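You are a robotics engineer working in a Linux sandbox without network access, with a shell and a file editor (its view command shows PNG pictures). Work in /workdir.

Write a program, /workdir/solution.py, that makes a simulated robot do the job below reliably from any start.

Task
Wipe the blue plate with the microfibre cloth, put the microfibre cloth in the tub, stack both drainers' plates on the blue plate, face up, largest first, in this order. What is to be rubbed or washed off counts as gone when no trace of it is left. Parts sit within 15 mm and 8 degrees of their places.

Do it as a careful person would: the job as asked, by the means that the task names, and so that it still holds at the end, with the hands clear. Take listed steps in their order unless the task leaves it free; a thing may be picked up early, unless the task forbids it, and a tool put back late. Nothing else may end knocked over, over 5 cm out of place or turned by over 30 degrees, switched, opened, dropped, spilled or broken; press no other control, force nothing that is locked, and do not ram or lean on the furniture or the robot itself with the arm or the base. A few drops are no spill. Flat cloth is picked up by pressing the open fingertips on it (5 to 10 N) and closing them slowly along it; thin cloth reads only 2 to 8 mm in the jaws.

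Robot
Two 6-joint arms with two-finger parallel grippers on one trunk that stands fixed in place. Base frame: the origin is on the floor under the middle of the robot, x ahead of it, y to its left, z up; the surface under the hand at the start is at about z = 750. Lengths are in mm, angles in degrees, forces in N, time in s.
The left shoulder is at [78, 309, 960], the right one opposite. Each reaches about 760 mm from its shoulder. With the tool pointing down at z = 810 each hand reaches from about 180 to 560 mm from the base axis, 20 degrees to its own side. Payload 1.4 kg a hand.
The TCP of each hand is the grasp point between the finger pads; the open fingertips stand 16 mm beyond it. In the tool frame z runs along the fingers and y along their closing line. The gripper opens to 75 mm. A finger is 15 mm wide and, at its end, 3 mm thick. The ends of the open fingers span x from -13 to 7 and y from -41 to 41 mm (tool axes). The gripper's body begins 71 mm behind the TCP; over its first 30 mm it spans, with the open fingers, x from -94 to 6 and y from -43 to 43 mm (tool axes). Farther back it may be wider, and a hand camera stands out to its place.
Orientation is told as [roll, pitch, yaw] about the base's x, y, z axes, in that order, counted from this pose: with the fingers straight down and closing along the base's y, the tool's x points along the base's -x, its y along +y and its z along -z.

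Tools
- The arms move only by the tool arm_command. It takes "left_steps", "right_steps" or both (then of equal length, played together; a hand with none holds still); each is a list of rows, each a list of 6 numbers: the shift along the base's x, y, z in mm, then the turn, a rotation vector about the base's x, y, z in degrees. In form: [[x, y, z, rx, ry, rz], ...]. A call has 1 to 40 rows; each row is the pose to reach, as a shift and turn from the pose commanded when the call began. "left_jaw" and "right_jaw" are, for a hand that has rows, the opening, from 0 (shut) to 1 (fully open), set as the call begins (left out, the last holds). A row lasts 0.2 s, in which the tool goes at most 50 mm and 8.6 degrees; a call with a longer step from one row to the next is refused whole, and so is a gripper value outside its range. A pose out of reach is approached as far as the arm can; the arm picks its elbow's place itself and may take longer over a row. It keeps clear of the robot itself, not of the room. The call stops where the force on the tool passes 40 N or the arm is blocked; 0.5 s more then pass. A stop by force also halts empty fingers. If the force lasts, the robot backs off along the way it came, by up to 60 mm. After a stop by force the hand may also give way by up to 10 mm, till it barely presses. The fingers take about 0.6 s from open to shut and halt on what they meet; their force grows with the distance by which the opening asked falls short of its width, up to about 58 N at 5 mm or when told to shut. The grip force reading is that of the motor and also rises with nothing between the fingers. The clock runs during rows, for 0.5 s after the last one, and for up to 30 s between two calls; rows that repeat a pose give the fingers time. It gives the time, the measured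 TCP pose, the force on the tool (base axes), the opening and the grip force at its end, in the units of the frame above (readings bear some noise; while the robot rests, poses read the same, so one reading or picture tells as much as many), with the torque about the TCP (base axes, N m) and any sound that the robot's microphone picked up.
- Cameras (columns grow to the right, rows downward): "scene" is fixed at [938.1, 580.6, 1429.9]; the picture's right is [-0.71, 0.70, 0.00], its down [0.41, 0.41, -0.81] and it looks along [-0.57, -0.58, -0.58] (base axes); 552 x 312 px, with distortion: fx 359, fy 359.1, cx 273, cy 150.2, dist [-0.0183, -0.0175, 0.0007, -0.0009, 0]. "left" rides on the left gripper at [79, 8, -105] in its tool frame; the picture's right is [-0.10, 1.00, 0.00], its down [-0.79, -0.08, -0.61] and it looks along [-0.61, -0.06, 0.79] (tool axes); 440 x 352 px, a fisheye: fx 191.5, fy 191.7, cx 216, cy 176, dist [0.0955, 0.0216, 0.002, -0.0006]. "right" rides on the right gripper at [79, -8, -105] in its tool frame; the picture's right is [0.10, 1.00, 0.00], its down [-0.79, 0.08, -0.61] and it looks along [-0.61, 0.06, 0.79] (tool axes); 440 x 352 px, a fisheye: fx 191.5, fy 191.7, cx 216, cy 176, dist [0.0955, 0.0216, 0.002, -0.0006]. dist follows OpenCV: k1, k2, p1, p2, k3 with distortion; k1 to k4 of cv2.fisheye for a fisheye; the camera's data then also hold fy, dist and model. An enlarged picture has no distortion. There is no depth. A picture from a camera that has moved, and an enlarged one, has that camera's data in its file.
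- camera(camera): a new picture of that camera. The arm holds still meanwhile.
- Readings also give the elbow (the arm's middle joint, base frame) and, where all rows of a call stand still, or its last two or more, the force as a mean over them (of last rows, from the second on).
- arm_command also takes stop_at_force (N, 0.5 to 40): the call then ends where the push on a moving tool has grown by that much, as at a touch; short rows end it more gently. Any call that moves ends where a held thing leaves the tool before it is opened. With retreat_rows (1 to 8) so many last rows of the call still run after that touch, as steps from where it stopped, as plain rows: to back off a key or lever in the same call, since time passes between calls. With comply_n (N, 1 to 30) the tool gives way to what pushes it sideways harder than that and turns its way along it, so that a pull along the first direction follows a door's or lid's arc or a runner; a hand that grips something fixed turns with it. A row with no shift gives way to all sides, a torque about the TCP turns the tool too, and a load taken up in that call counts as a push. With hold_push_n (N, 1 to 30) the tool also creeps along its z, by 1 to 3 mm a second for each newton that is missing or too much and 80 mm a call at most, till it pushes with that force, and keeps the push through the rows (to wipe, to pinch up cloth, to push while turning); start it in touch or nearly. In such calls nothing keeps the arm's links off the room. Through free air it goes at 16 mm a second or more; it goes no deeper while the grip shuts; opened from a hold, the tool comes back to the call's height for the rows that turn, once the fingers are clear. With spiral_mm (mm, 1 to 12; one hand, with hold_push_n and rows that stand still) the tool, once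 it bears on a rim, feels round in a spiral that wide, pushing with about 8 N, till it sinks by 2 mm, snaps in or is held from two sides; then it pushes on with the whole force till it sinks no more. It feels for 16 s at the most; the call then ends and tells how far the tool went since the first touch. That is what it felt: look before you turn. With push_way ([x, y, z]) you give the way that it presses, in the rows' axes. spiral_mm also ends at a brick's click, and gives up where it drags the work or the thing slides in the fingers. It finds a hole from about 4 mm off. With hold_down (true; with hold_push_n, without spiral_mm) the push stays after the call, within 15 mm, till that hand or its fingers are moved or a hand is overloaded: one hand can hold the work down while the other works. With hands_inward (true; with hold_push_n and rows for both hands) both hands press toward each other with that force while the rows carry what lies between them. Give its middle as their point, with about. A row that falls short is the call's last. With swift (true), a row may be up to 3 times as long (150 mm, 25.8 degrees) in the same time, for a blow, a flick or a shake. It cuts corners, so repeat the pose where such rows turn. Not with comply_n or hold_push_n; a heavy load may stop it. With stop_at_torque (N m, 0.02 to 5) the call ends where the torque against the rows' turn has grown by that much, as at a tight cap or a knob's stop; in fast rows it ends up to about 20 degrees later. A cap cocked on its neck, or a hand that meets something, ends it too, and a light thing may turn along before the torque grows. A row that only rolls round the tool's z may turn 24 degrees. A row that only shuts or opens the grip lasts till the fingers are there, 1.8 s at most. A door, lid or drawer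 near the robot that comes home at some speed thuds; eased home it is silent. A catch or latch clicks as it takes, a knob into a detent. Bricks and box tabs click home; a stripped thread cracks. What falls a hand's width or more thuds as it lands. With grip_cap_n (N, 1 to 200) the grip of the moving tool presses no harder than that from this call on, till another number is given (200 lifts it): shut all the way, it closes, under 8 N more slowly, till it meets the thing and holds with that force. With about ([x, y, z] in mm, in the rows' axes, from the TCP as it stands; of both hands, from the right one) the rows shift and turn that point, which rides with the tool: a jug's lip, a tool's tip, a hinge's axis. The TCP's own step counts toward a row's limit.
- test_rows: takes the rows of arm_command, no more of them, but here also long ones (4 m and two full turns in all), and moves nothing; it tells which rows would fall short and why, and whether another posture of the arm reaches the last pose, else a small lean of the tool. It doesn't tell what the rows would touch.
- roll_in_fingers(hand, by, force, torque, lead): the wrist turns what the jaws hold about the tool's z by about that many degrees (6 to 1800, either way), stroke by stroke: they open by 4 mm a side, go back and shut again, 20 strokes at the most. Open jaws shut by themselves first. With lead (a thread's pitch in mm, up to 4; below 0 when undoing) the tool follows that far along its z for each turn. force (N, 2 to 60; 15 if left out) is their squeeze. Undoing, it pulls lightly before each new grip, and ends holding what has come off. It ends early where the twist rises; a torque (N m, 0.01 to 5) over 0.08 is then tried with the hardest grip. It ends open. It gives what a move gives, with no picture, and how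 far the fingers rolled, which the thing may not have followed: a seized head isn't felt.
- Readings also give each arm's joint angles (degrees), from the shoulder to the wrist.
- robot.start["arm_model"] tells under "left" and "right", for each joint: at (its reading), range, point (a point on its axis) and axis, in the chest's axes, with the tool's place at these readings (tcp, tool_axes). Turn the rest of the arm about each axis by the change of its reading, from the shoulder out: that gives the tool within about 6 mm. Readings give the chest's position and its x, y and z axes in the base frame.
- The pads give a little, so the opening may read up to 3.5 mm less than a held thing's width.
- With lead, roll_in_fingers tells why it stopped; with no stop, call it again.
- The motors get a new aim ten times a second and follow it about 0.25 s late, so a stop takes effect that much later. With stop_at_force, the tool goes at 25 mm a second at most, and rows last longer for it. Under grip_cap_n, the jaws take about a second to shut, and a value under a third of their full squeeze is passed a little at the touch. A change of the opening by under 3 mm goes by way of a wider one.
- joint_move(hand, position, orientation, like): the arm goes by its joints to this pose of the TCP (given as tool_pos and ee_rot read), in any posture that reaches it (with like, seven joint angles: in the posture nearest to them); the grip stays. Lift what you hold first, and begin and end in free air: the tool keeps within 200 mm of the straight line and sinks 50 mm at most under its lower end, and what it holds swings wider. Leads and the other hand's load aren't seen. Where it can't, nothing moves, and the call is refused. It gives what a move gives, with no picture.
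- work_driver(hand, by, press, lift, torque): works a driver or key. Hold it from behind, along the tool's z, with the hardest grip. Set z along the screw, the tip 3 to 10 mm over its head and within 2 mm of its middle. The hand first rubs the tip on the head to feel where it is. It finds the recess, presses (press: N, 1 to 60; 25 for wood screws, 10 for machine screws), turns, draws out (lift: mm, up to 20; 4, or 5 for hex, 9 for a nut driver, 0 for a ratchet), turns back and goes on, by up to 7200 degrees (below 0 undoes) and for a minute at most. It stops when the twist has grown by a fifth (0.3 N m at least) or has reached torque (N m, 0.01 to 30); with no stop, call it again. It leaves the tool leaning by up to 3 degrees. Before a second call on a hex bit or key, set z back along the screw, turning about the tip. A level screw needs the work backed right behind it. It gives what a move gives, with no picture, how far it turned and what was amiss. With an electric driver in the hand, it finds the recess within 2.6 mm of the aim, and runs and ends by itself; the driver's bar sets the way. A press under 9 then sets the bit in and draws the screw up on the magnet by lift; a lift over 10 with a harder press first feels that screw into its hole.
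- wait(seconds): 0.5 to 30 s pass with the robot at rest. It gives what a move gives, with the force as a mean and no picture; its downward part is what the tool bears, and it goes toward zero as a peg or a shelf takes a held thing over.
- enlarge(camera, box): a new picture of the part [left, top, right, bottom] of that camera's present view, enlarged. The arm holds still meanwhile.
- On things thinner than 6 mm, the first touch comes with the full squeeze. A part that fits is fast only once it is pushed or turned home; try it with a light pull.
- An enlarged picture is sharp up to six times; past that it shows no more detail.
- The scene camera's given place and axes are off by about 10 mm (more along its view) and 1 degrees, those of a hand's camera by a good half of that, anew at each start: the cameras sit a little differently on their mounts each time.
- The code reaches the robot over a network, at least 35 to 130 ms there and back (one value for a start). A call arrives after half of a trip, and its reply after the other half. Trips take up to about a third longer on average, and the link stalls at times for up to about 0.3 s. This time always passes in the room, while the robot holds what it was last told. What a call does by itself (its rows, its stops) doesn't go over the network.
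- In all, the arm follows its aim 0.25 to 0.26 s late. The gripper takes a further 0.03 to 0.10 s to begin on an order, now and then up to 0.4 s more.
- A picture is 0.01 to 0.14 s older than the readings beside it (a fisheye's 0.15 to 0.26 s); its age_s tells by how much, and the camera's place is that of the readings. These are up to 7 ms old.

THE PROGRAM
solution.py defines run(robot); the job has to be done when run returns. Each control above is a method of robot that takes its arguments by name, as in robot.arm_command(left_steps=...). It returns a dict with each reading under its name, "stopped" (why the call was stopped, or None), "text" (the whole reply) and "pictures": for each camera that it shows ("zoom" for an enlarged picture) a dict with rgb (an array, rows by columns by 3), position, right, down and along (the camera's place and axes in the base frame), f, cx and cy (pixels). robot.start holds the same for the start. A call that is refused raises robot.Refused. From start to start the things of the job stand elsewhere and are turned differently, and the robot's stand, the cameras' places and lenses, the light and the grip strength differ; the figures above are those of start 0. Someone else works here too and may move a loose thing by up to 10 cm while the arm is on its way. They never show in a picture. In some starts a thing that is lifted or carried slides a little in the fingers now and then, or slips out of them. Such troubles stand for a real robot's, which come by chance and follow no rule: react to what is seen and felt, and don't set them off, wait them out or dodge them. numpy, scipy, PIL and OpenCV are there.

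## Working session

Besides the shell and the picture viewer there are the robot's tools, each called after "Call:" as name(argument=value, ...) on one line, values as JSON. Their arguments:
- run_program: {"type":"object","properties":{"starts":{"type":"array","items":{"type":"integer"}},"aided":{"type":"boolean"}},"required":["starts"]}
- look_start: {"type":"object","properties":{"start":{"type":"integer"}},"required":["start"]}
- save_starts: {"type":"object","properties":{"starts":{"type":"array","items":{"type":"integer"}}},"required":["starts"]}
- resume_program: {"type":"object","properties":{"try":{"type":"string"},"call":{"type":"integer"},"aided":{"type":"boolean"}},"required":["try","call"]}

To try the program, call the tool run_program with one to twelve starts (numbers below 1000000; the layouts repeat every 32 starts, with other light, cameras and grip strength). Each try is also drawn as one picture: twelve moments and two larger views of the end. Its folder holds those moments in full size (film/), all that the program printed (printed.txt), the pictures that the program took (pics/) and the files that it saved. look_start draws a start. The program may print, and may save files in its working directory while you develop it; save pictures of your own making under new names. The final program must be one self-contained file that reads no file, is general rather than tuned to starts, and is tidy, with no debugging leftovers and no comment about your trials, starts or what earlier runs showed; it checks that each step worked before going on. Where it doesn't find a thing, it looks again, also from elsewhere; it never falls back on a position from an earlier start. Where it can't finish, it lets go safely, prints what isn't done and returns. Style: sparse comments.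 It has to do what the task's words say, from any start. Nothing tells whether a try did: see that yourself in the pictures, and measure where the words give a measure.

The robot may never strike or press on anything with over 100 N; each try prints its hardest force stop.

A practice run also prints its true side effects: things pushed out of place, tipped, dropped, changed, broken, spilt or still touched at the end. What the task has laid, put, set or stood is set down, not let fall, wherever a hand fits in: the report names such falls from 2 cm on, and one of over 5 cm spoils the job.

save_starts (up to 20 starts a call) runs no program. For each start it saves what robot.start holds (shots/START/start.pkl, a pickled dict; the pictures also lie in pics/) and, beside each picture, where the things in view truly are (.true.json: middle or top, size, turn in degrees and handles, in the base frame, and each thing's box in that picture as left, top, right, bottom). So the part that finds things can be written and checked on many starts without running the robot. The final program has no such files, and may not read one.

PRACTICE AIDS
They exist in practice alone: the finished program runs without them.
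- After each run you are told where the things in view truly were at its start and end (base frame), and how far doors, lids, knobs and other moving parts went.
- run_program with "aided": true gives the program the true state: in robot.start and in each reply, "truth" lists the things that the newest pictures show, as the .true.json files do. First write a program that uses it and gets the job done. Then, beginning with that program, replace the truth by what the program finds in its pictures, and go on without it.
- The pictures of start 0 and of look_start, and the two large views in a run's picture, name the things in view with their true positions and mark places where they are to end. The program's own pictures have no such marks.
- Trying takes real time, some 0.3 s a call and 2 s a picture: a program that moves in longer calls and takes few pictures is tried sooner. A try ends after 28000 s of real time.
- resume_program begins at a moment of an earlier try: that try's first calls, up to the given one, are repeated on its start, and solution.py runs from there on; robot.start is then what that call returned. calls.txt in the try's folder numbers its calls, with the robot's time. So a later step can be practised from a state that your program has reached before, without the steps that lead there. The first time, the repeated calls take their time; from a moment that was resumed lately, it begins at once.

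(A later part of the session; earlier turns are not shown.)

Call:
run_program(starts=[3,4,5,6,8,17,19,12], aided=true)

```text
start 3: the program ran to its end; ended at 108 s after 69 calls; force stops 0; side effects: none; picture: runs/018_start3/film.png
truly, at the start (base frame, mm): microfibre cloth middle [627.0, -271.0, 768.0], its own corners [[519.0, -240.0, 763.0], [626.0, -273.0, 753.0], [676.0, -312.0, 753.0], [629.0, -274.0, 791.0]], 31% lying open; blue plate middle [490.0, -40.0, 765.0], turned -90.0 degrees; cloth tub top [635.0, 200.0, 754.0], turned -90.0 degrees; enamel plate middle [418.0, 370.0, 848.0], turned -65.0 degrees; enamel plate middle [410.0, -445.0, 848.0], turned 103.0 degrees; snack plate middle [419.0, 318.0, 833.0], turned -65.0 degrees; snack plate middle [419.0, 274.0, 833.0], turned -65.0 degrees; snack plate middle [421.0, -394.0, 833.0], turned 103.0 degrees; cake plate middle [419.0, 222.0, 819.0], turned -65.0 degrees; cake plate middle [432.0, -344.0, 819.0], turned 103.0 degrees; sambal dish middle [419.0, 172.0, 803.0], turned -65.0 degrees; sambal dish middle [442.0, -295.0, 803.0], turned 103.0 degrees; checked towel middle [394.0, -648.0, 777.0], its own corners [[384.0, -630.0, 751.0], [414.0, -743.0, 773.0], [366.0, -654.0, 800.0], [414.0, -518.0, 751.0]], 17% lying open; plate drainer middle [419.0, 266.0, 828.0], turned -90.0 degrees; plate drainer middle [432.0, -343.0, 828.0], turned 78.0 degrees
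truly, at the end (base frame, mm): microfibre cloth middle [627.0, -271.0, 768.0], its own corners [[519.0, -240.0, 763.0], [626.0, -273.0, 753.0], [676.0, -312.0, 753.0], [629.0, -274.0, 791.0]], 31% lying open; blue plate middle [490.0, -40.0, 765.0], turned -90.0 degrees; cloth tub top [635.0, 200.0, 754.0], turned -90.0 degrees; enamel plate middle [487.0, 360.0, 852.0], turned -111.0 degrees; enamel plate middle [410.0, -445.0, 848.0], turned 103.0 degrees; snack plate middle [432.0, 309.0, 833.0], turned -68.0 degrees; snack plate middle [429.0, 265.0, 833.0], turned -68.0 degrees; snack plate middle [421.0, -394.0, 833.0], turned 103.0 degrees; cake plate middle [427.0, 213.0, 819.0], turned -68.0 degrees; cake plate middle [432.0, -344.0, 819.0], turned 103.0 degrees; sambal dish middle [424.0, 163.0, 803.0], turned -68.0 degrees; sambal dish middle [442.0, -295.0, 803.0], turned 103.0 degrees; plate drainer middle [429.0, 257.0, 828.0], turned -93.0 degrees; plate drainer middle [432.0, -343.0, 828.0], turned 78.0 degrees; tub middle [635.0, 200.0, 772.0], turned -90.0 degrees
Setback: test: it left the hand
Setback: the left hand was stopped in row 10 (left hand): the held thing left the tool; the commanded pose is now the measured one
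Setback: the enamel plate slipped out of the fingers
Setback: the enamel plate was not gripped
Setback: the enamel plate was not gripped
Setback: the enamel plate was not gripped
Setback: the enamel plate is not under the hand
Not done: stack the enamel plate, stack the enamel plate, stack the snack plate, stack the snack plate, stack the snack plate, stack the cake plate, stack the cake plate, stack the sambal dish, stack the sambal dish

start 4: the program ran to its end; ended at 301 s after 213 calls; force stops 0; side effects: none; picture: runs/018_start4/film.png
truly, at the start (base frame, mm): microfibre cloth middle [627.0, -271.0, 767.0], its own corners [[518.0, -238.0, 756.0], [626.0, -274.0, 753.0], [676.0, -313.0, 753.0], [629.0, -275.0, 791.0]], 31% lying open; blue plate middle [490.0, -40.0, 765.0], turned -90.0 degrees; cloth tub top [635.0, 200.0, 754.0], turned -90.0 degrees; enamel plate middle [412.0, 367.0, 848.0], turned -63.0 degrees; enamel plate middle [413.0, -459.0, 848.0], turned 112.0 degrees; snack plate middle [414.0, 315.0, 833.0], turned -63.0 degrees; snack plate middle [415.0, 271.0, 833.0], turned -63.0 degrees; snack plate middle [416.0, -407.0, 833.0], turned 112.0 degrees; cake plate middle [417.0, 220.0, 819.0], turned -63.0 degrees; cake plate middle [419.0, -356.0, 819.0], turned 112.0 degrees; sambal dish middle [419.0, 170.0, 803.0], turned -63.0 degrees; sambal dish middle [421.0, -306.0, 803.0], turned 112.0 degrees; checked towel middle [394.0, -648.0, 777.0], its own corners [[384.0, -630.0, 751.0], [414.0, -743.0, 773.0], [366.0, -654.0, 800.0], [413.0, -518.0, 751.0]], 17% lying open; plate drainer middle [416.0, 264.0, 828.0], turned -88.0 degrees; plate drainer middle [419.0, -355.0, 828.0], turned 87.0 degrees
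truly, at the end (base frame, mm): microfibre cloth middle [627.0, -271.0, 767.0], its own corners [[518.0, -238.0, 756.0], [626.0, -274.0, 753.0], [676.0, -313.0, 753.0], [629.0, -275.0, 791.0]], 31% lying open; blue plate middle [490.0, -40.0, 765.0], turned -90.0 degrees; cloth tub top [635.0, 200.0, 754.0], turned -90.0 degrees; enamel plate middle [487.0, -38.0, 772.0], turned -39.0 degrees; enamel plate middle [486.0, -41.0, 778.0], turned 58.0 degrees; snack plate middle [483.0, -38.0, 789.0], turned -40.0 degrees; snack plate middle [486.0, -38.0, 795.0], turned -41.0 degrees; snack plate middle [485.0, -41.0, 782.0], turned 62.0 degrees; cake plate middle [482.0, -38.0, 799.0], turned -25.0 degrees; cake plate middle [477.0, -38.0, 805.0], turned 43.0 degrees; sambal dish middle [424.0, 174.0, 803.0], turned -62.0 degrees; sambal dish middle [422.0, -271.0, 773.0], turned 90.0 degrees; plate drainer middle [420.0, -357.0, 828.0], turned 86.0 degrees; plate drainer middle [418.0, 267.0, 828.0], turned -86.0 degrees; tub middle [635.0, 200.0, 772.0], turned -90.0 degrees
Setback: test: it left the hand
Setback: the snack plate slipped out of the fingers
Setback: test: it left the hand
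Setback: the cake plate slipped out of the fingers
Setback: test: it left the hand
Setback: the cake plate slipped out of the fingers
Setback: test: it left the hand
Setback: the sambal dish slipped out of the fingers
Setback: no room for the right hand
Setback: no room for the right hand
Setback: no room for the right hand
Setback: no room for the right hand
Setback: no room for the right hand
Not done: stack the sambal dish, stack the sambal dish

start 5: the program ran to its end; ended at 410 s after 297 calls; force stops 0; side effects: none; picture: runs/018_start5/film.png
truly, at the start (base frame, mm): microfibre cloth middle [627.0, -271.0, 767.0], its own corners [[518.0, -238.0, 756.0], [626.0, -274.0, 753.0], [676.0, -313.0, 753.0], [629.0, -275.0, 791.0]], 31% lying open; blue plate middle [490.0, -40.0, 765.0], turned -90.0 degrees; cloth tub top [635.0, 200.0, 754.0], turned -90.0 degrees; enamel plate middle [446.0, 364.0, 848.0], turned -66.0 degrees; enamel plate middle [400.0, -441.0, 848.0], turned 105.0 degrees; snack plate middle [445.0, 312.0, 833.0], turned -66.0 degrees; snack plate middle [444.0, 268.0, 833.0], turned -66.0 degrees; snack plate middle [409.0, -390.0, 833.0], turned 105.0 degrees; cake plate middle [443.0, 217.0, 819.0], turned -66.0 degrees; cake plate middle [418.0, -339.0, 819.0], turned 105.0 degrees; sambal dish middle [442.0, 167.0, 803.0], turned -67.0 degrees; sambal dish middle [426.0, -290.0, 803.0], turned 105.0 degrees; plate drainer middle [444.0, 261.0, 828.0], turned -91.0 degrees; plate drainer middle [418.0, -339.0, 828.0], turned 80.0 degrees
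truly, at the end (base frame, mm): microfibre cloth middle [627.0, -271.0, 767.0], its own corners [[518.0, -238.0, 755.0], [626.0, -274.0, 753.0], [676.0, -313.0, 752.0], [629.0, -275.0, 791.0]], 31% lying open; blue plate middle [490.0, -40.0, 765.0], turned -90.0 degrees; cloth tub top [635.0, 200.0, 754.0], turned -90.0 degrees; enamel plate middle [493.0, -42.0, 772.0], turned -41.0 degrees; enamel plate middle [493.0, -41.0, 778.0], turned 56.0 degrees; snack plate middle [485.0, -38.0, 788.0], turned -41.0 degrees; snack plate middle [487.0, -38.0, 794.0], turned -41.0 degrees; snack plate middle [488.0, -39.0, 782.0], turned 56.0 degrees; cake plate middle [487.0, -40.0, 798.0], turned -35.0 degrees; cake plate middle [483.0, -41.0, 805.0], turned 52.0 degrees; sambal dish middle [490.0, -40.0, 818.0], turned -28.0 degrees; sambal dish middle [482.0, -37.0, 811.0], turned 46.0 degrees; plate drainer middle [439.0, 284.0, 828.0], turned -91.0 degrees; plate drainer middle [417.0, -371.0, 828.0], turned 74.0 degrees; tub middle [635.0, 200.0, 772.0], turned -90.0 degrees
Setback: test: it left the hand
Setback: the enamel plate slipped out of the fingers
Setback: test: it left the hand
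Setback: the cake plate slipped out of the fingers
Setback: test: it left the hand
Setback: the cake plate slipped out of the fingers
Setback: test: it left the hand
Setback: test: it left the hand
Setback: the sambal dish slipped out of the fingers
Done.

start 6: the program ran to its end; ended at 540 s after 381 calls; force stops 0; side effects: none; picture: runs/018_start6/film.png
truly, at the start (base frame, mm): microfibre cloth middle [627.0, -271.0, 768.0], its own corners [[521.0, -242.0, 770.0], [626.0, -273.0, 753.0], [676.0, -312.0, 753.0], [629.0, -274.0, 792.0]], 31% lying open; blue plate middle [490.0, -40.0, 765.0], turned -90.0 degrees; cloth tub top [635.0, 200.0, 754.0], turned -90.0 degrees; enamel plate middle [425.0, 369.0, 848.0], turned -67.0 degrees; enamel plate middle [444.0, -441.0, 848.0], turned 106.0 degrees; snack plate middle [424.0, 317.0, 833.0], turned -67.0 degrees; snack plate middle [422.0, 273.0, 833.0], turned -67.0 degrees; snack plate middle [452.0, -390.0, 833.0], turned 106.0 degrees; cake plate middle [421.0, 222.0, 819.0], turned -67.0 degrees; cake plate middle [460.0, -339.0, 819.0], turned 106.0 degrees; sambal dish middle [419.0, 172.0, 803.0], turned -67.0 degrees; sambal dish middle [467.0, -290.0, 803.0], turned 106.0 degrees; checked towel middle [394.0, -648.0, 777.0], its own corners [[384.0, -630.0, 751.0], [414.0, -743.0, 773.0], [366.0, -654.0, 800.0], [414.0, -518.0, 751.0]], 17% lying open; plate drainer middle [422.0, 266.0, 828.0], turned -92.0 degrees; plate drainer middle [460.0, -339.0, 828.0], turned 82.0 degrees
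truly, at the end (base frame, mm): microfibre cloth middle [628.0, -271.0, 768.0], its own corners [[524.0, -248.0, 759.0], [626.0, -273.0, 753.0], [676.0, -313.0, 752.0], [629.0, -274.0, 792.0]], 30% lying open; blue plate middle [490.0, -40.0, 765.0], turned -90.0 degrees; cloth tub top [635.0, 200.0, 754.0], turned -90.0 degrees; enamel plate middle [495.0, -43.0, 772.0], turned -36.0 degrees; enamel plate middle [496.0, -41.0, 778.0], turned 54.0 degrees; snack plate middle [492.0, -33.0, 789.0], turned -31.0 degrees; snack plate middle [491.0, -35.0, 795.0], turned -36.0 degrees; snack plate middle [494.0, -35.0, 783.0], turned 46.0 degrees; cake plate middle [497.0, -42.0, 799.0], turned -35.0 degrees; cake plate middle [498.0, -45.0, 805.0], turned 50.0 degrees; sambal dish middle [495.0, -41.0, 817.0], turned -40.0 degrees; sambal dish middle [492.0, -42.0, 811.0], turned 47.0 degrees; plate drainer middle [422.0, 291.0, 828.0], turned -91.0 degrees; plate drainer middle [465.0, -362.0, 828.0], turned 69.0 degrees; tub middle [635.0, 200.0, 772.0], turned -90.0 degrees
Setback: test: it left the hand
Setback: the enamel plate slipped out of the fingers
Setback: test: it left the hand
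Setback: the enamel plate slipped out of the fingers
Setback: test: it left the hand
Setback: test: it left the hand
Setback: the snack plate slipped out of the fingers
Setback: test: it left the hand
Setback: the snack plate slipped out of the fingers
Setback: test: it left the hand
Setback: the cake plate slipped out of the fingers
Setback: the cake plate was not gripped
Setback: test: it left the hand
Setback: the cake plate slipped out of the fingers
Setback: the cake plate was not gripped
Setback: the cake plate was not gripped
Setback: the cake plate was not gripped
Setback: test: it left the hand
Setback: test: it left the hand
Setback: the sambal dish slipped out of the fingers
Done.

start 8: the program ran to its end; ended at 97 s after 68 calls; force stops 0; side effects: none; picture: runs/018_start8/film.png
truly, at the start (base frame, mm): microfibre cloth middle [627.0, -271.0, 767.0], its own corners [[518.0, -238.0, 756.0], [626.0, -274.0, 753.0], [676.0, -313.0, 753.0], [629.0, -275.0, 791.0]], 31% lying open; blue plate middle [490.0, -40.0, 765.0], turned -90.0 degrees; cloth tub top [635.0, 200.0, 754.0], turned -90.0 degrees; enamel plate middle [440.0, 363.0, 848.0], turned -65.0 degrees; enamel plate middle [384.0, -459.0, 848.0], turned 109.0 degrees; snack plate middle [440.0, 311.0, 833.0], turned -65.0 degrees; snack plate middle [440.0, 267.0, 833.0], turned -65.0 degrees; snack plate middle [389.0, -407.0, 833.0], turned 109.0 degrees; cake plate middle [440.0, 216.0, 819.0], turned -65.0 degrees; cake plate middle [395.0, -356.0, 819.0], turned 109.0 degrees; sambal dish middle [440.0, 166.0, 803.0], turned -65.0 degrees; sambal dish middle [400.0, -306.0, 803.0], turned 109.0 degrees; plate drainer middle [440.0, 259.0, 828.0], turned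 -90.0 degrees; plate drainer middle [395.0, -356.0, 828.0], turned 84.0 degrees
truly, at the end (base frame, mm): microfibre cloth middle [627.0, -271.0, 767.0], its own corners [[518.0, -238.0, 756.0], [626.0, -274.0, 753.0], [676.0, -313.0, 753.0], [629.0, -275.0, 791.0]], 31% lying open; blue plate middle [490.0, -40.0, 765.0], turned -90.0 degrees; cloth tub top [635.0, 200.0, 754.0], turned -90.0 degrees; enamel plate middle [492.0, -40.0, 772.0], turned -39.0 degrees; enamel plate middle [385.0, -460.0, 849.0], turned 103.0 degrees; snack plate middle [440.0, 311.0, 833.0], turned -65.0 degrees; snack plate middle [440.0, 267.0, 833.0], turned -65.0 degrees; snack plate middle [390.0, -409.0, 833.0], turned 108.0 degrees; cake plate middle [440.0, 216.0, 819.0], turned -65.0 degrees; cake plate middle [396.0, -358.0, 819.0], turned 108.0 degrees; sambal dish middle [440.0, 166.0, 803.0], turned -65.0 degrees; sambal dish middle [401.0, -308.0, 803.0], turned 108.0 degrees; plate drainer middle [396.0, -357.0, 828.0], turned 84.0 degrees; plate drainer middle [440.0, 259.0, 828.0], turned -90.0 degrees; tub middle [635.0, 200.0, 772.0], turned -90.0 degrees
Setback: test: never
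Setback: test: never
Setback: test: never
Setback: test: never
Setback: test: never
Setback: test: never
Setback: test: never
Not done: stack the enamel plate, stack the snack plate, stack the snack plate, stack the snack plate, stack the cake plate, stack the cake plate, stack the sambal dish, stack the sambal dish

start 17: the program ran to its end; ended at 72 s after 45 calls; force stops 0; side effects: none; picture: runs/018_start17/film.png
truly, at the start (base frame, mm): microfibre cloth middle [577.0, -221.0, 768.0], its own corners [[470.0, -191.0, 766.0], [576.0, -223.0, 753.0], [626.0, -263.0, 753.0], [579.0, -224.0, 791.0]], 31% lying open; blue plate middle [440.0, 10.0, 765.0], turned -90.0 degrees; cloth tub top [585.0, 250.0, 754.0], turned -90.0 degrees; enamel plate middle [370.0, 411.0, 848.0], turned -55.0 degrees; enamel plate middle [412.0, -399.0, 848.0], turned 115.0 degrees; snack plate middle [379.0, 360.0, 833.0], turned -55.0 degrees; snack plate middle [386.0, 317.0, 833.0], turned -55.0 degrees; snack plate middle [412.0, -347.0, 833.0], turned 115.0 degrees; cake plate middle [395.0, 266.0, 819.0], turned -55.0 degrees; cake plate middle [411.0, -295.0, 819.0], turned 115.0 degrees; sambal dish middle [404.0, 217.0, 803.0], turned -55.0 degrees; sambal dish middle [411.0, -246.0, 803.0], turned 115.0 degrees; checked towel middle [344.0, -598.0, 777.0], its own corners [[334.0, -580.0, 751.0], [364.0, -693.0, 773.0], [316.0, -604.0, 800.0], [364.0, -468.0, 751.0]], 17% lying open; plate drainer middle [388.0, 309.0, 828.0], turned -80.0 degrees; plate drainer middle [411.0, -295.0, 828.0], turned 90.0 degrees; tub middle [585.0, 250.0, 772.0], turned -90.0 degrees
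truly, at the end (base frame, mm): microfibre cloth middle [577.0, -221.0, 768.0], its own corners [[470.0, -191.0, 766.0], [576.0, -223.0, 753.0], [626.0, -263.0, 753.0], [579.0, -224.0, 791.0]], 31% lying open; blue plate middle [440.0, 10.0, 765.0], turned -90.0 degrees; cloth tub top [585.0, 250.0, 754.0], turned -90.0 degrees; enamel plate middle [374.0, 413.0, 853.0], turned -49.0 degrees; enamel plate middle [412.0, -399.0, 848.0], turned 115.0 degrees; snack plate middle [379.0, 360.0, 833.0], turned -55.0 degrees; snack plate middle [386.0, 317.0, 833.0], turned -55.0 degrees; snack plate middle [412.0, -347.0, 833.0], turned 115.0 degrees; cake plate middle [395.0, 266.0, 819.0], turned -55.0 degrees; cake plate middle [411.0, -295.0, 819.0], turned 115.0 degrees; sambal dish middle [404.0, 217.0, 803.0], turned -55.0 degrees; sambal dish middle [411.0, -246.0, 803.0], turned 115.0 degrees; plate drainer middle [388.0, 309.0, 828.0], turned -80.0 degrees; plate drainer middle [411.0, -295.0, 828.0], turned 90.0 degrees; tub middle [585.0, 250.0, 772.0], turned -90.0 degrees; checked towel middle [344.0, -598.0, 777.0], its own corners [[334.0, -580.0, 751.0], [364.0, -693.0, 773.0], [316.0, -604.0, 800.0], [364.0, -468.0, 751.0]], 17% lying open
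Setback: test: never
Setback: test: never
Setback: test: never
Setback: test: never
Setback: test: never
Setback: test: never
Setback: test: never
Not done: stack the enamel plate, stack the enamel plate, stack the snack plate, stack the snack plate, stack the snack plate, stack the cake plate, stack the cake plate, stack the sambal dish, stack the sambal dish

start 19: the program ran to its end; ended at 178 s after 123 calls; force stops 0; side effects: none; picture: runs/018_start19/film.png
truly, at the start (base frame, mm): microfibre cloth middle [627.0, -171.0, 768.0], its own corners [[520.0, -141.0, 765.0], [626.0, -174.0, 753.0], [676.0, -213.0, 753.0], [629.0, -174.0, 791.0]], 31% lying open; blue plate middle [490.0, 60.0, 765.0], turned -90.0 degrees; cloth tub top [635.0, 300.0, 754.0], turned -90.0 degrees; enamel plate middle [378.0, 461.0, 848.0], turned -58.0 degrees; enamel plate middle [462.0, -347.0, 848.0], turned 115.0 degrees; snack plate middle [385.0, 410.0, 833.0], turned -58.0 degrees; snack plate middle [390.0, 366.0, 833.0], turned -58.0 degrees; snack plate middle [462.0, -295.0, 833.0], turned 115.0 degrees; cake plate middle [397.0, 315.0, 819.0], turned -58.0 degrees; cake plate middle [461.0, -243.0, 819.0], turned 115.0 degrees; sambal dish middle [404.0, 265.0, 803.0], turned -58.0 degrees; sambal dish middle [461.0, -193.0, 803.0], turned 115.0 degrees; checked towel middle [394.0, -548.0, 777.0], its own corners [[384.0, -530.0, 751.0], [414.0, -643.0, 773.0], [366.0, -554.0, 800.0], [413.0, -418.0, 751.0]], 17% lying open; plate drainer middle [392.0, 358.0, 828.0], turned -82.0 degrees; plate drainer middle [461.0, -243.0, 828.0], turned 90.0 degrees
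truly, at the end (base frame, mm): microfibre cloth middle [627.0, -171.0, 768.0], its own corners [[520.0, -141.0, 765.0], [626.0, -174.0, 753.0], [676.0, -213.0, 752.0], [629.0, -174.0, 792.0]], 31% lying open; blue plate middle [490.0, 60.0, 765.0], turned -90.0 degrees; cloth tub top [635.0, 300.0, 754.0], turned -90.0 degrees; enamel plate middle [491.0, 57.0, 772.0], turned -43.0 degrees; enamel plate middle [492.0, 59.0, 778.0], turned 60.0 degrees; snack plate middle [376.0, 404.0, 829.0], turned -68.0 degrees; snack plate middle [390.0, 367.0, 833.0], turned -58.0 degrees; snack plate middle [494.0, 63.0, 782.0], turned 59.0 degrees; cake plate middle [397.0, 316.0, 819.0], turned -57.0 degrees; cake plate middle [461.0, -244.0, 819.0], turned 115.0 degrees; sambal dish middle [404.0, 266.0, 803.0], turned -58.0 degrees; sambal dish middle [461.0, -194.0, 803.0], turned 115.0 degrees; plate drainer middle [391.0, 359.0, 828.0], turned -82.0 degrees; plate drainer middle [461.0, -244.0, 828.0], turned 90.0 degrees; checked towel middle [394.0, -548.0, 777.0], its own corners [[384.0, -530.0, 751.0], [414.0, -643.0, 773.0], [366.0, -554.0, 800.0], [413.0, -418.0, 751.0]], 17% lying open
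Setback: test: never
Setback: test: never
Setback: test: never
Setback: test: never
Setback: test: never
Setback: test: never
Setback: test: never
Not done: stack the snack plate, stack the snack plate, stack the cake plate, stack the cake plate, stack the sambal dish, stack the sambal dish

start 12: the program ran to its end; ended at 114 s after 67 calls; force stops 0; side effects: none; picture: runs/018_start12/film.png
truly, at the start (base frame, mm): microfibre cloth middle [577.0, -221.0, 767.0], its own corners [[468.0, -188.0, 756.0], [576.0, -224.0, 753.0], [626.0, -263.0, 753.0], [579.0, -225.0, 791.0]], 31% lying open; blue plate middle [440.0, 10.0, 765.0], turned -90.0 degrees; cloth tub top [585.0, 250.0, 754.0], turned -90.0 degrees; enamel plate middle [388.0, 419.0, 848.0], turned -63.0 degrees; enamel plate middle [358.0, -397.0, 848.0], turned 108.0 degrees; snack plate middle [390.0, 368.0, 833.0], turned -63.0 degrees; snack plate middle [392.0, 324.0, 833.0], turned -63.0 degrees; snack plate middle [364.0, -346.0, 833.0], turned 108.0 degrees; cake plate middle [394.0, 272.0, 819.0], turned -63.0 degrees; cake plate middle [370.0, -295.0, 819.0], turned 108.0 degrees; sambal dish middle [397.0, 222.0, 803.0], turned -63.0 degrees; sambal dish middle [376.0, -245.0, 803.0], turned 108.0 degrees; plate drainer middle [392.0, 316.0, 828.0], turned -88.0 degrees; plate drainer middle [370.0, -294.0, 828.0], turned 83.0 degrees; tub middle [585.0, 250.0, 772.0], turned -90.0 degrees
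truly, at the end (base frame, mm): microfibre cloth middle [581.0, 253.0, 774.0], its own corners [[569.0, 222.0, 759.0], [573.0, 256.0, 785.0], [599.0, 241.0, 763.0], [562.0, 227.0, 757.0]], 28% lying open; blue plate middle [440.0, 10.0, 765.0], turned -90.0 degrees; cloth tub top [585.0, 250.0, 754.0], turned -90.0 degrees; enamel plate middle [388.0, 419.0, 848.0], turned -63.0 degrees; enamel plate middle [358.0, -397.0, 848.0], turned 108.0 degrees; snack plate middle [390.0, 368.0, 833.0], turned -63.0 degrees; snack plate middle [392.0, 324.0, 833.0], turned -63.0 degrees; snack plate middle [364.0, -346.0, 833.0], turned 108.0 degrees; cake plate middle [394.0, 272.0, 819.0], turned -63.0 degrees; cake plate middle [370.0, -295.0, 819.0], turned 108.0 degrees; sambal dish middle [397.0, 222.0, 803.0], turned -63.0 degrees; sambal dish middle [376.0, -245.0, 803.0], turned 108.0 degrees; plate drainer middle [370.0, -294.0, 828.0], turned 83.0 degrees; plate drainer middle [392.0, 316.0, 828.0], turned -88.0 degrees; tub middle [585.0, 250.0, 772.0], turned -90.0 degrees; checked towel middle [344.0, -598.0, 777.0], its own corners [[334.0, -580.0, 751.0], [364.0, -693.0, 773.0], [316.0, -604.0, 800.0], [363.0, -468.0, 751.0]], 17% lying open
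Done.
```

```bash
cd /workdir; sed -n '/FAULT lift 0/,$p' runs/018_start3/trace.txt | grep -E "fit#|jaw0|!!|stopped" | cut -c1-175 | head -24; grep -E "fit#" runs/018_start4/trace.txt | tail -4 | cut -c1-120
```

```text
  26.2 c19   l n3 jaw0  [387. 402. 966.] lag [-1.  4. -2.] op 2.4 F [ 0. -2. -0.] T:ename [-82. 411. 849.] tilt 70 
  26.2 c19   !! pick Trouble('test: it left the hand')
  26.2 c20    fit#11 place/sight_held 0.72 [0.8] x [-0.6  0.5  0.5  0.2  0.1  0.4] 
  29.4 c21   l n33   [ 459.  314. 1096.] lag [ -43. -296. -178.] op 0.0 F [-1. -1.  0.] T:ename [ -3. 400. 852.] tilt 69 stopped in row 10 (left hand): the held thing left the
  29.4 c21   !! place Trouble('the left hand was stopped in row 10 (left hand): the held thing left the tool; the commanded pose is now the measured one')
  29.4 c21    !! sight_held Trouble('the enamel plate slipped out of the fingers')
  29.4 c21   !! place Trouble('the enamel plate slipped out of the fingers')
  31.6 c23   fit#12 pick 0.57 [0.3 0.9 0.7 0.5 0.4] x [ 0.2 -0.7 -0.8  0.3 -0.1 -0.1  0.1 -0.  -0.3] 
  31.6 c23   fit#13 pick 0.62 [0.8 0.9 0.7 0.5 0.4] x [ 0.1 -0.6 -0.6  0.3 -0.1 -0.1  0.1 -0.  -0.3] WIDE
  31.6 c23   fit#14 pick 0.58 [0.3 0.9 0.7 0.5 0.4] x [ 0.1 -0.2 -0.1  0.  -0.   0.2  0.1 -0.1 -0.3] WIDE
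  36.1 c25   fit#15 pick 0.74 [0.2 0.8 0.9 0.7 0.8] x [ 0.3  0.1 -0.   0.1 -0.5  0.2  0.  -0.2  0.1] 
  36.1 c25   fit#16 pick 0.76 [0.2 0.9 0.9 0.8 0.8] x [ 0.1  0.  -0.  -0.  -0.2  0.1 -0.  -0.1  0. ] WIDE
  36.1 c25   fit#17 pick 0.76 [0.4 0.9 0.9 0.8 0.8] x [ 0.4  0.2 -0.   0.  -0.   0.3  0.  -0.1  0. ] WIDE
  40.4 c27   fit#18 pick 0.73 [0.5 0.9 0.8 0.8 0.7] x [ 0.3  0.1 -0.  -0.1 -0.1  0.2 -0.  -0.1  0.1] 
  40.4 c27   fit#19 pick 0.74 [0.5 0.8 0.8 0.8 0.7] x [ 0.3  0.   0.  -0.1 -0.   0.1 -0.  -0.   0. ] WIDE
  40.4 c27   fit#20 pick 0.73 [0.5 0.9 0.8 0.7 0.7] x [ 0.4 -0.1  0.  -0.  -0.   0.1 -0.  -0.   0. ] WIDE
  44.2 c29   fit#21 pick 0.75 [0.4 0.8 0.9 0.8 0.7] x [ 0.1  0.  -0.   0.2 -0.2 -0.1  0.1 -0.1  0.1] 
  44.2 c29   fit#22 pick 0.76 [0.5 0.8 0.9 0.8 0.8] x [ 0.  -0.  -0.   0.1 -0.1 -0.1  0.  -0.   0. ] WIDE
  44.2 c29   fit#23 pick 0.75 [0.4 0.8 0.9 0.8 0.7] x [ 0.1  0.2 -0.   0.  -0.   0.1  0.1 -0.  -0. ] WIDE
  47.9 c31   fit#24 pick 0.65 [0.3 0.9 0.9 0.7 0.4] x [-0.1 -0.3  0.2  0.3 -0.4  0.   0.1 -0.2  0.2] 
  47.9 c31   fit#25 pick 0.67 [0.4 0.9 0.9 0.7 0.4] x [-0.  -0.1  0.1  0.1 -0.2  0.   0.  -0.   0. ] WIDE
  47.9 c31   fit#26 pick 0.66 [0.3 0.9 0.9 0.7 0.4] x [ 0.  -0.1  0.   0.  -0.   0.1  0.  -0.   0. ] WIDE
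  56.1 c36   l n4 jaw0  [404. 348. 949.] lag [0. 0. 0.] op 0.0 F [-2. -1.  1.] T:ename [ -3. 400. 852.] tilt 69 
  57.6 c37   !! pick Trouble('the enamel plate was not gripped')
 295.8 c208  fit#79 pick 0.37 [0.4] x [ 0.1  0.3 -0.3 -0.  -0.1 -0.3 -0.2 -1.2 -0.5] WIDE
 298.6 c210  fit#80 pick 0.44 [0.5] x [ 2.2 -0.6  1.3  0.1  1.3  0.5  0.   0.6 -0.1] 
 298.6 c210  fit#81 pick 0.60 [0.7] x [-0.7  0.6 -0.3 -0.1 -0.  -0.1 -0.  -0.  -0.1] WIDE
 298.6 c210  fit#82 pick 0.61 [0.7] x [ 0.1 -0.   0.1 -0.   0.1  0.  -0.   1.  -0. ] WIDE
```

```bash
cd /workdir && cat build.sh && ls src && ./build.sh final && wc -l solution.py && sed -n 1,420p solution.py
```

```text
#!/bin/bash
# usage: build.sh [final | "python lines to append"]
cd /workdir/src
cat kin.py cam.py fit.py things.py arm.py room.py cloth.py plates.py main.py > ../solution.py
if [ "$1" != final ]; then cat debug.py >> ../solution.py; echo "$1" >> ../solution.py; fi
python3 -m py_compile ../solution.py && wc -l ../solution.py
arm.py
cam.py
cloth.py
debug.py
e1.py
e2.py
e3.py
e4.py
e5.py
e6.py
e_common.py
explore_motion.py
fit.py
inject.py
kin.py
kin_old.py
main.py
plates.py
room.py
things.py
1369 ../solution.py
1369 solution.py
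"""Wipes the blue plate, puts the cloth in the tub, and stacks the drainers' plates on the blue plate.

Plates are found by fitting their rims to the edges in the hand cameras' pictures. The same fits tell how far
a hand truly is from where it is read, so each grasp and each set-down is aimed from a close look.
"""
from collections import Counter, namedtuple
from contextlib import suppress
from functools import cached_property

import cv2
import numpy as np
from scipy.spatial import cKDTree
from scipy.spatial.transform import Rotation

UP = np.array([0.0, 0.0, 1.0])
LEVEL = np.array([1.0, 1.0, 0.0])
TOOL_DOWN = np.diag([-1.0, 1.0, -1.0])


# ---------------------------------------------------------------- geometry

def unit(v):
    v = np.asarray(v, float)
    return v / np.linalg.norm(v, axis=-1, keepdims=True)


def rot(vector):
    """Rotation matrix of a rotation vector in degrees."""
    return cv2.Rodrigues(np.radians(np.asarray(vector, float)))[0]


def rotvec(R):
    return Rotation.from_matrix(R).as_rotvec(degrees=True)


def pose(R, p):
    T = np.eye(4)
    T[:3, :3], T[:3, 3] = R, p
    return T


def turned(vector):
    return pose(rot(vector), np.zeros(3))


def inv(T):
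    return pose(T[:3, :3].T, -T[:3, :3].T @ T[:3, 3])


def apply(T, points):
    return np.asarray(points, float) @ T[:3, :3].T + T[:3, 3]


def shifted(T, shift):
    return pose(T[:3, :3], T[:3, 3] + shift)


def backed(T, distance):
    """A tool pose drawn back along its fingers."""
    return shifted(T, -distance * T[:3, 2])


def frame(z, y, p):
    """Pose at p with this z axis and its y axis as near to y as can be."""
    z = unit(z)
    x = unit(np.cross(y, z))
    return pose(np.column_stack([x, np.cross(z, x), z]), p)


def heading(degrees):
    return np.array([np.cos(np.radians(degrees)), np.sin(np.radians(degrees)), 0.0])


def azimuth(v):
    return np.degrees(np.arctan2(v[1], v[0]))


def angle_about(axis, a, b):
    """The turn about the axis that takes a to b."""
    return np.degrees(np.arctan2(axis @ np.cross(a, b), a @ b - (a @ axis) * (b @ axis)))


def gap(A, B):
    """Shift and turn from pose A to pose B, in the base's axes."""
    return np.r_[B[:3, 3] - A[:3, 3], rotvec(B[:3, :3] @ A[:3, :3].T)]


def between(A, B, t):
    d = gap(A, B) * t
    return pose(rot(d[3:]) @ A[:3, :3], A[:3, 3] + d[:3])


class Chain:
    """Kinematics of one arm (yaw, three pitch joints, yaw, roll), from the robot's own description."""

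    def __init__(self, model, chest):
        self.used = [i for i, (low, high) in enumerate(model['range']) if high > low]
        self.at = np.array(model['at'], float)[self.used]
        self.low, self.high = np.array(model['range'], float)[self.used].T
        self.points = apply(chest, np.array(model['point'])[self.used])
        self.axes = unit(np.array(model['axis'])[self.used]) @ chest[:3, :3].T
        self.tool = chest @ frame(model['tool_axes'][2], model['tool_axes'][1], model['tcp'])
        self.base = self.points[0]
        self.wrist = self.points[4] + self.axes[4] * ((self.points[5] - self.points[4]) @ self.axes[4])

    def forward(self, q):
        """The tool's pose, and the joints' points and axes."""
        R, t = np.eye(3), np.zeros(3)
        points, axes = [], []
        for point, axis, turn in zip(self.points, self.axes, q - self.at):
            points.append(R @ point + t)
            axes.append(R @ axis)
            R = R @ rot(axis * turn)
            t = points[-1] - R @ point
        return pose(R, t) @ self.tool, np.array(points), np.array(axes)

    def solve(self, T):
        """Joint angles for T, within their limits or not; None if T is too far away."""
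        swivel, pitch, _, _, yaw, roll = self.axes
        motion = T @ inv(self.tool)
        wrist = apply(motion, self.wrist) - self.base
        q0 = angle_about(swivel, self.wrist - self.base, wrist)
        back = rot(-q0 * swivel)
        R = back @ motion[:3, :3]
        total = angle_about(pitch, np.cross(pitch, roll), np.cross(pitch, R @ roll))
        pitched = rot(total * pitch)
        q4 = angle_about(yaw, roll, pitched.T @ R @ roll)
        q5 = angle_about(roll, yaw, (pitched @ rot(q4 * yaw)).T @ R @ yaw)
        reach = back @ wrist + self.base + pitched @ (self.points[3] - self.wrist) - self.points[1]
        upper, lower = np.diff(self.points[1:4], axis=0)
        a, b, c = (np.linalg.norm(np.cross(pitch, v)) for v in (upper, lower, reach))
        if not abs(a - b) < c < a + b:
            return None
        q2 = np.degrees(np.arccos((c * c - a * a - b * b) / (2 * a * b))) - angle_about(pitch, upper, lower)
        q1 = angle_about(pitch, upper + rot(q2 * pitch) @ lower, reach)
        middle = (self.low + self.high) / 2
        return (self.at + [q0, q1, q2, total - q1 - q2, q4, q5] - middle + 180) % 360 - 180 + middle

    def margin(self, q):
        """Degrees to the nearest joint limit, a nearly straight elbow counting as one."""
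        if q is None:
            return -90.0
        return min((q - self.low).min(), (self.high - q).min(), (q[2] - 24) / 2)


# ---------------------------------------------------------------- cameras

class View:
    """A picture with its camera's pose and lens."""

    def __init__(self, picture):
        self.rgb = np.asarray(picture['rgb'])
        self.T = self.stated = frame(picture['along'], picture['down'], picture['position'])
        self.f = np.array([picture['f'], picture.get('fy', picture['f'])], float)
        self.c = np.array([picture['cx'], picture['cy']], float)
        self.model = picture.get('model')
        self.dist = np.asarray(picture.get('dist', np.zeros(5)), float)
        self.size = np.array(self.rgb.shape[1::-1])
        self.clear = np.ones(self.rgb.shape[:2], bool)
        self.clear[:3] = self.clear[-3:] = self.clear[:, :3] = self.clear[:, -3:] = False
        if self.model == 'fisheye':
            v, u = np.indices(self.clear.shape)
            self.clear &= np.hypot(u - self.c[0], v - self.c[1]) < 1.15 * self.f[0]

    @cached_property
    def edges(self):
        return Edges(self.rgb)

    def shows(self, px):
        u, v = np.moveaxis(np.clip(np.rint(px), 0, self.size - 1).astype(int), -1, 0)
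        return self.clear[v, u]

    def cover(self, points, margin=5):
        """Marks the convex body with these corners as standing in the way."""
        t = np.linspace(0, 1, 7)[:, None, None, None]
        px = self.project((points[:, None] * t + points * (1 - t)).reshape(-1, 3))
        hull = cv2.convexHull(np.clip(px, -2000, 2000).astype(np.int32))
        mask = cv2.fillConvexPoly(np.zeros(self.clear.shape, np.uint8), hull, 1)
        self.clear &= cv2.polylines(mask, [hull], True, 1, 2 * margin) == 0

    def pixels(self, P):
        """Pixels of points given in the camera's frame."""
        k = self.dist
        if self.model == 'fisheye':
            r = np.hypot(P[..., 0], P[..., 1]) + 1e-9
            t = np.arctan2(r, P[..., 2])
            s = np.minimum(t, 1.6) ** 2
            xy = P[..., :2] * (t * (1 + s * (k[0] + s * (k[1] + s * (k[2] + s * k[3])))) / r)[..., None]
        else:
            xy = P[..., :2] / np.maximum(P[..., 2:], 1e-3)
            if self.model == 'radial':
                x, y = xy[..., 0], xy[..., 1]
                s = np.minimum(x * x + y * y, 1.5)
                g = 1 + s * (k[0] + s * (k[1] + s * k[4]))
                xy = np.stack([x * g + 2 * k[2] * x * y + k[3] * (s + 2 * x * x),
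                               y * g + k[2] * (s + 2 * y * y) + 2 * k[3] * x * y], -1)
        return xy * self.f + self.c

    def project(self, points):
        return self.pixels(apply(inv(self.T), points))

    def plan(self, middle, size, step):
        """The level square about a point, as seen from above: its colours, where it is in sight, and its points."""
        ticks = np.arange(-size / 2, size / 2 + step, step)
        points = middle + np.stack([*np.meshgrid(ticks, ticks, indexing='ij'), np.zeros((len(ticks),) * 2)], -1)
        px = self.project(points).astype(np.float32)
        return cv2.remap(self.rgb, px, None, cv2.INTER_LINEAR), self.shows(px), points


# ---------------------------------------------------------------- fitting outlines to a picture

class Edges:
    """The thin colour edges of a picture, with their directions."""
    BINS = 12

    def __init__(self, rgb):
        root = np.sqrt(cv2.GaussianBlur(rgb.astype(np.float32), (0, 0), 0.9) + 12)
        grey = root.mean(2, keepdims=True)
        tones = np.concatenate([grey, 1.6 * (root - grey)], 2)
        gx, gy = (cv2.Sobel(tones, cv2.CV_32F, *d, ksize=3, scale=0.125) for d in ((1, 0), (0, 1)))
        a, b, c = (gx * gx).sum(2), (gx * gy).sum(2), (gy * gy).sum(2)
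        power = np.sqrt(np.hypot(a - c, 2 * b))
        angle = 0.5 * np.arctan2(2 * b, a - c)
        v, u = np.indices(power.shape, dtype=np.float32)
        nx, ny = np.cos(angle), np.sin(angle)
        ahead, behind = (cv2.remap(power, u + s * nx, v + s * ny, cv2.INTER_LINEAR) for s in (1, -1))
        peak = (power >= ahead) & (power > behind) & (power > max(0.13, 2.5 * np.median(power)))
        step = (0.5 * (behind - ahead) / np.minimum(ahead + behind - 2 * power, -1e-6))[peak]
        self.normals = np.column_stack([nx[peak], ny[peak]])
        self.points = np.column_stack([u[peak], v[peak]]) + self.normals * step[:, None]
        self.tree = cKDTree(self.key(self.points, self.normals))
        self.distance = np.empty((self.BINS,) + power.shape, np.float32)
        for k in range(self.BINS):
            alike = peak & (np.abs(np.cos(angle - k * np.pi / self.BINS)) > np.cos(np.radians(17)))
            self.distance[k] = cv2.distanceTransform((~alike).astype(np.uint8), cv2.DIST_L2, 3)

    @staticmethod
    def key(points, normals):
        x, y = normals.T
        return np.column_stack([points, 4 * (x * x - y * y), 8 * x * y])


def spin(axis, about=(0, 0, 0)):
    """The twist of a turn by the rotation vector `axis` (degrees) about a point."""
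    w = np.radians(np.asarray(axis, float))
    return np.r_[w, np.cross(about, w)]


def slide(shift):
    return np.r_[0.0, 0.0, 0.0, shift]


def motions(twists):
    """The rigid motions of an array of twists."""
    w, v = twists[..., :3], twists[..., 3:]
    M = np.zeros(twists.shape[:-1] + (4, 4))
    M[..., :3, :3] = Rotation.from_rotvec(w.reshape(-1, 3)).as_matrix().reshape(w.shape + (3,))
    M[..., :3, 3] = v + np.cross(w, v + np.cross(w, v) / 3) / 2
    M[..., 3, 3] = 1
    return M


class Fit:
    """Lays the shapes' outlines on a picture's edges.

    A freedom is a twist of one standard deviation and the shape that it moves (None for all).
    """

    def __init__(self, view, shapes, freedoms, screens=(), tries=3000):
        self.view, self.shapes, self.screens = view, list(shapes), list(screens)
        self.samples = {n: np.array([shape.outline(n) for shape in shapes]) for n in (36, 120)}
        self.modes = np.zeros((len(freedoms), len(shapes), 6))
        for mode, (twist, which) in zip(self.modes, freedoms):
            mode[slice(None) if which is None else which] = twist
        self.score, self.x, self.found = max(map(self.refine, self.search(tries)), key=lambda result: result[0])

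    def motion(self, part=np.s_[:], x=None):
        """How a part of the freedoms moves each shape."""
        return motions(np.tensordot((self.x if x is None else x)[..., part], self.modes[part], 1))

    def points(self, x, n):
        M = self.motion(x=x)
        return self.samples[n] @ M[..., :3, :3].swapaxes(-1, -2) + M[..., None, :3, 3]

    def pixels(self, x, n):
        """Pixels along the outlines, and the outlines' normals there."""
        px = self.view.project(self.points(x, n))
        return px, unit(np.gradient(px, axis=-2)[..., ::-1] * [1, -1] + 1e-9)

    def visible(self, x, n):
        points = self.points(x, n)
        shapes = [shape.at(M) for shape, M in zip(self.shapes, self.motion(x=x))]
        shown = self.view.shows(self.view.project(points))
        for k in range(len(shapes)):
            for other in shapes[:k] + shapes[k + 1:] + self.screens:
                shown[k] &= ~other.hides(self.view.T[:3, 3], points[k])
        return shown

    def match(self, x, shown, blur):
        px, normals = (a[..., shown, :] for a in self.pixels(x, 36))
        u, v = np.moveaxis(np.clip(np.rint(px), 0, self.view.size - 1).astype(int), -1, 0)
        k = np.rint(np.arctan2(normals[..., 1], normals[..., 0]) * Edges.BINS / np.pi).astype(int)
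        near = 1 / (1 + (self.view.edges.distance[k % Edges.BINS, v, u] / blur) ** 2)
        return np.where(self.view.clear[v, u], near, 0.25).mean(-1)

    def search(self, tries):
        """Several good guesses, by annealed random search."""
        rng = np.random.default_rng(1)
        m = len(self.modes)
        shown = self.visible(np.zeros(m), 36)
        if shown.sum() < 6:
            shown[:] = True
        x = rng.normal(size=(tries, m))
        x[0] = 0
        px = self.pixels(np.vstack([np.zeros(m), 0.01 * np.eye(m)]), 36)[0][:, shown]
        J = (px[1:] - px[0]).reshape(m, -1) * 100 / np.sqrt(shown.sum())
        stiffness, ways = np.linalg.eigh(J @ J.T)
        for blur, count in ((7, 120), (5, 80), (3.5, 50), (2.5, 30), (1.8, 8)):
            score = np.concatenate([self.match(part, shown, blur) for part in np.array_split(x, len(x) // 1000 + 1)])
            best, rest = [], x[np.argsort(0.004 * (x * x).sum(1) - score)[:1500]]
            while len(rest) and len(best) < count:
                best.append(rest[0])
                rest = rest[np.linalg.norm((rest - rest[0]) @ J, axis=1) > 0.9 * blur]
            spread = ways / np.sqrt(4 + np.abs(stiffness) / (0.55 * blur) ** 2)
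            x = np.repeat(best, 1500 // len(best), 0)
            x = np.vstack([best, x + rng.normal(size=x.shape) @ spread.T])
        return best + [np.zeros(m)]

    def refine(self, x):
        """Least squares from a guess. Gives the score, the unknowns, and each outline's share that lies on edges."""
        m, edges = len(x), self.view.edges
        for gate in (4, 3, 2, 1.5, 1.2, 1, 1):
            shown = self.visible(x, 120)
            if shown.sum() < 8:
                return 0.0, x, np.zeros(len(shown))
            px, normals = self.pixels(x + np.vstack([np.zeros(m), 0.01 * np.eye(m)]), 120)
            px, normals = px[:, shown], normals[0, shown]
            off, near = edges.tree.query(Edges.key(px[0], normals))
            error = ((edges.points[near] - px[0]) * normals).sum(1)
            weight = 1 / (1 + (off / (1.5 * gate)) ** 4) / (1 + (error / gate) ** 2)
            J = ((px[1:] - px[0]) * normals).sum(2) * 100
            JW = J * weight / (3 * gate) ** 2
            x = x + np.linalg.solve(JW @ J.T + np.eye(m), JW @ error - x)
        hits = np.zeros(shown.shape)
        hits[shown] = 1 / (1 + (off / 2) ** 4)
        return hits.sum() / (shown.sum() + 12) - 0.004 * x @ x, x, hits.sum(1) / (shown.sum(1) + 4)


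# ---------------------------------------------------------------- the things

TABLE = 750.0
# slope: of the wall under the rim; grip: how far the fingertips go along it; floor: how high the next plate sits
Kind = namedtuple('Kind', 'name radius height slope grip floor')
BLUE = Kind('blue plate', 122.5, 28.5, 14, 0, 8.5)
ENAMEL = Kind('enamel plate', 105, 26.5, 16.5, 24, 6)
SNACK = Kind('snack plate', 88, 22.5, 25, 22, 6)
CAKE = Kind('cake plate', 72, 18.5, 23, 19, 6)
SAMBAL = Kind('sambal dish', 55, 17.5, 28, 16, 6)
# each drainer's plates, with the places of their rims' middles along the drainer and above the table
DRAINERS = {
    'right': [(ENAMEL, -91.8, 102.6), (SNACK, -42, 86.6), (CAKE, 7.5, 71.9), (SAMBAL, 57, 55.7)],
    'left': [(ENAMEL, -91.8, 102.6), (SNACK, -42, 86.6), (SNACK, 2, 86.6), (CAKE, 51.5, 71.9), (SAMBAL, 101.1, 55.7)]}
STANDING = np.array([np.sin(np.radians(70)), 0, np.cos(np.radians(70))])
TUB_SIZE = np.array([180.0, 220.0, 45.0])


class Line:
    def __init__(self, corners):
        self.corners = np.asarray(corners, float)

    def at(self, T):
        return Line(apply(T, self.corners))

    def outline(self, n):
        run = np.r_[0, np.cumsum(np.linalg.norm(np.diff(self.corners, axis=0), axis=1))]
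        return np.column_stack([np.interp(np.linspace(0, run[-1], n), run, c) for c in self.corners.T])

    def body(self):
        return self.outline(80)

    def hides(self, eye, points):
        return np.False_


class Plate:
    """A plate, by the middle of its rim and the normal on its face side."""
    # circles on its bowl, as shares of its radius and of its height below the rim
    RINGS = ((1, 0), (0.8, 0.3), (0.55, 1), (0.25, 1))

    def __init__(self, kind, centre, normal):
        self.kind, self.centre, self.normal = kind, np.array(centre, float), unit(normal)

    def at(self, T):
        return Plate(self.kind, apply(T, self.centre), T[:3, :3] @ self.normal)

    def outline(self, n):
        a = unit(np.cross(self.normal, np.eye(3)[np.argmin(np.abs(self.normal))]))
        t = np.linspace(0, 2 * np.pi, n, endpoint=False)[:, None]
        return self.centre + self.kind.radius * (np.cos(t) * a + np.sin(t) * np.cross(self.normal, a))

    def body(self):
        spokes = self.outline(40) - self.centre
        return np.vstack([self.centre + share * spokes[::skip] - drop * self.kind.height * self.normal
                          for (share, drop), skip in zip(self.RINGS, (1, 2, 2, 5))])

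    def hides(self, eye, points):
        ray, hidden = points - eye, False
        for share, drop in self.RINGS[:3]:
            centre = self.centre - drop * self.kind.height * self.normal - eye
            t = (centre @ self.normal) / (ray @ self.normal + 1e-9)
            inside = np.linalg.norm(t[:, None] * ray - centre, axis=1) < share * self.kind.radius + 1
            hidden = hidden | inside & (t > 0) & (t < 1)
        return hidden

    def slopes(self):
        """In the plate's plane: the level direction away from the robot, and the way up."""
        level = unit(np.cross(UP, self.normal))
        return level * np.sign(level[0]), np.cross(self.normal, level)
```

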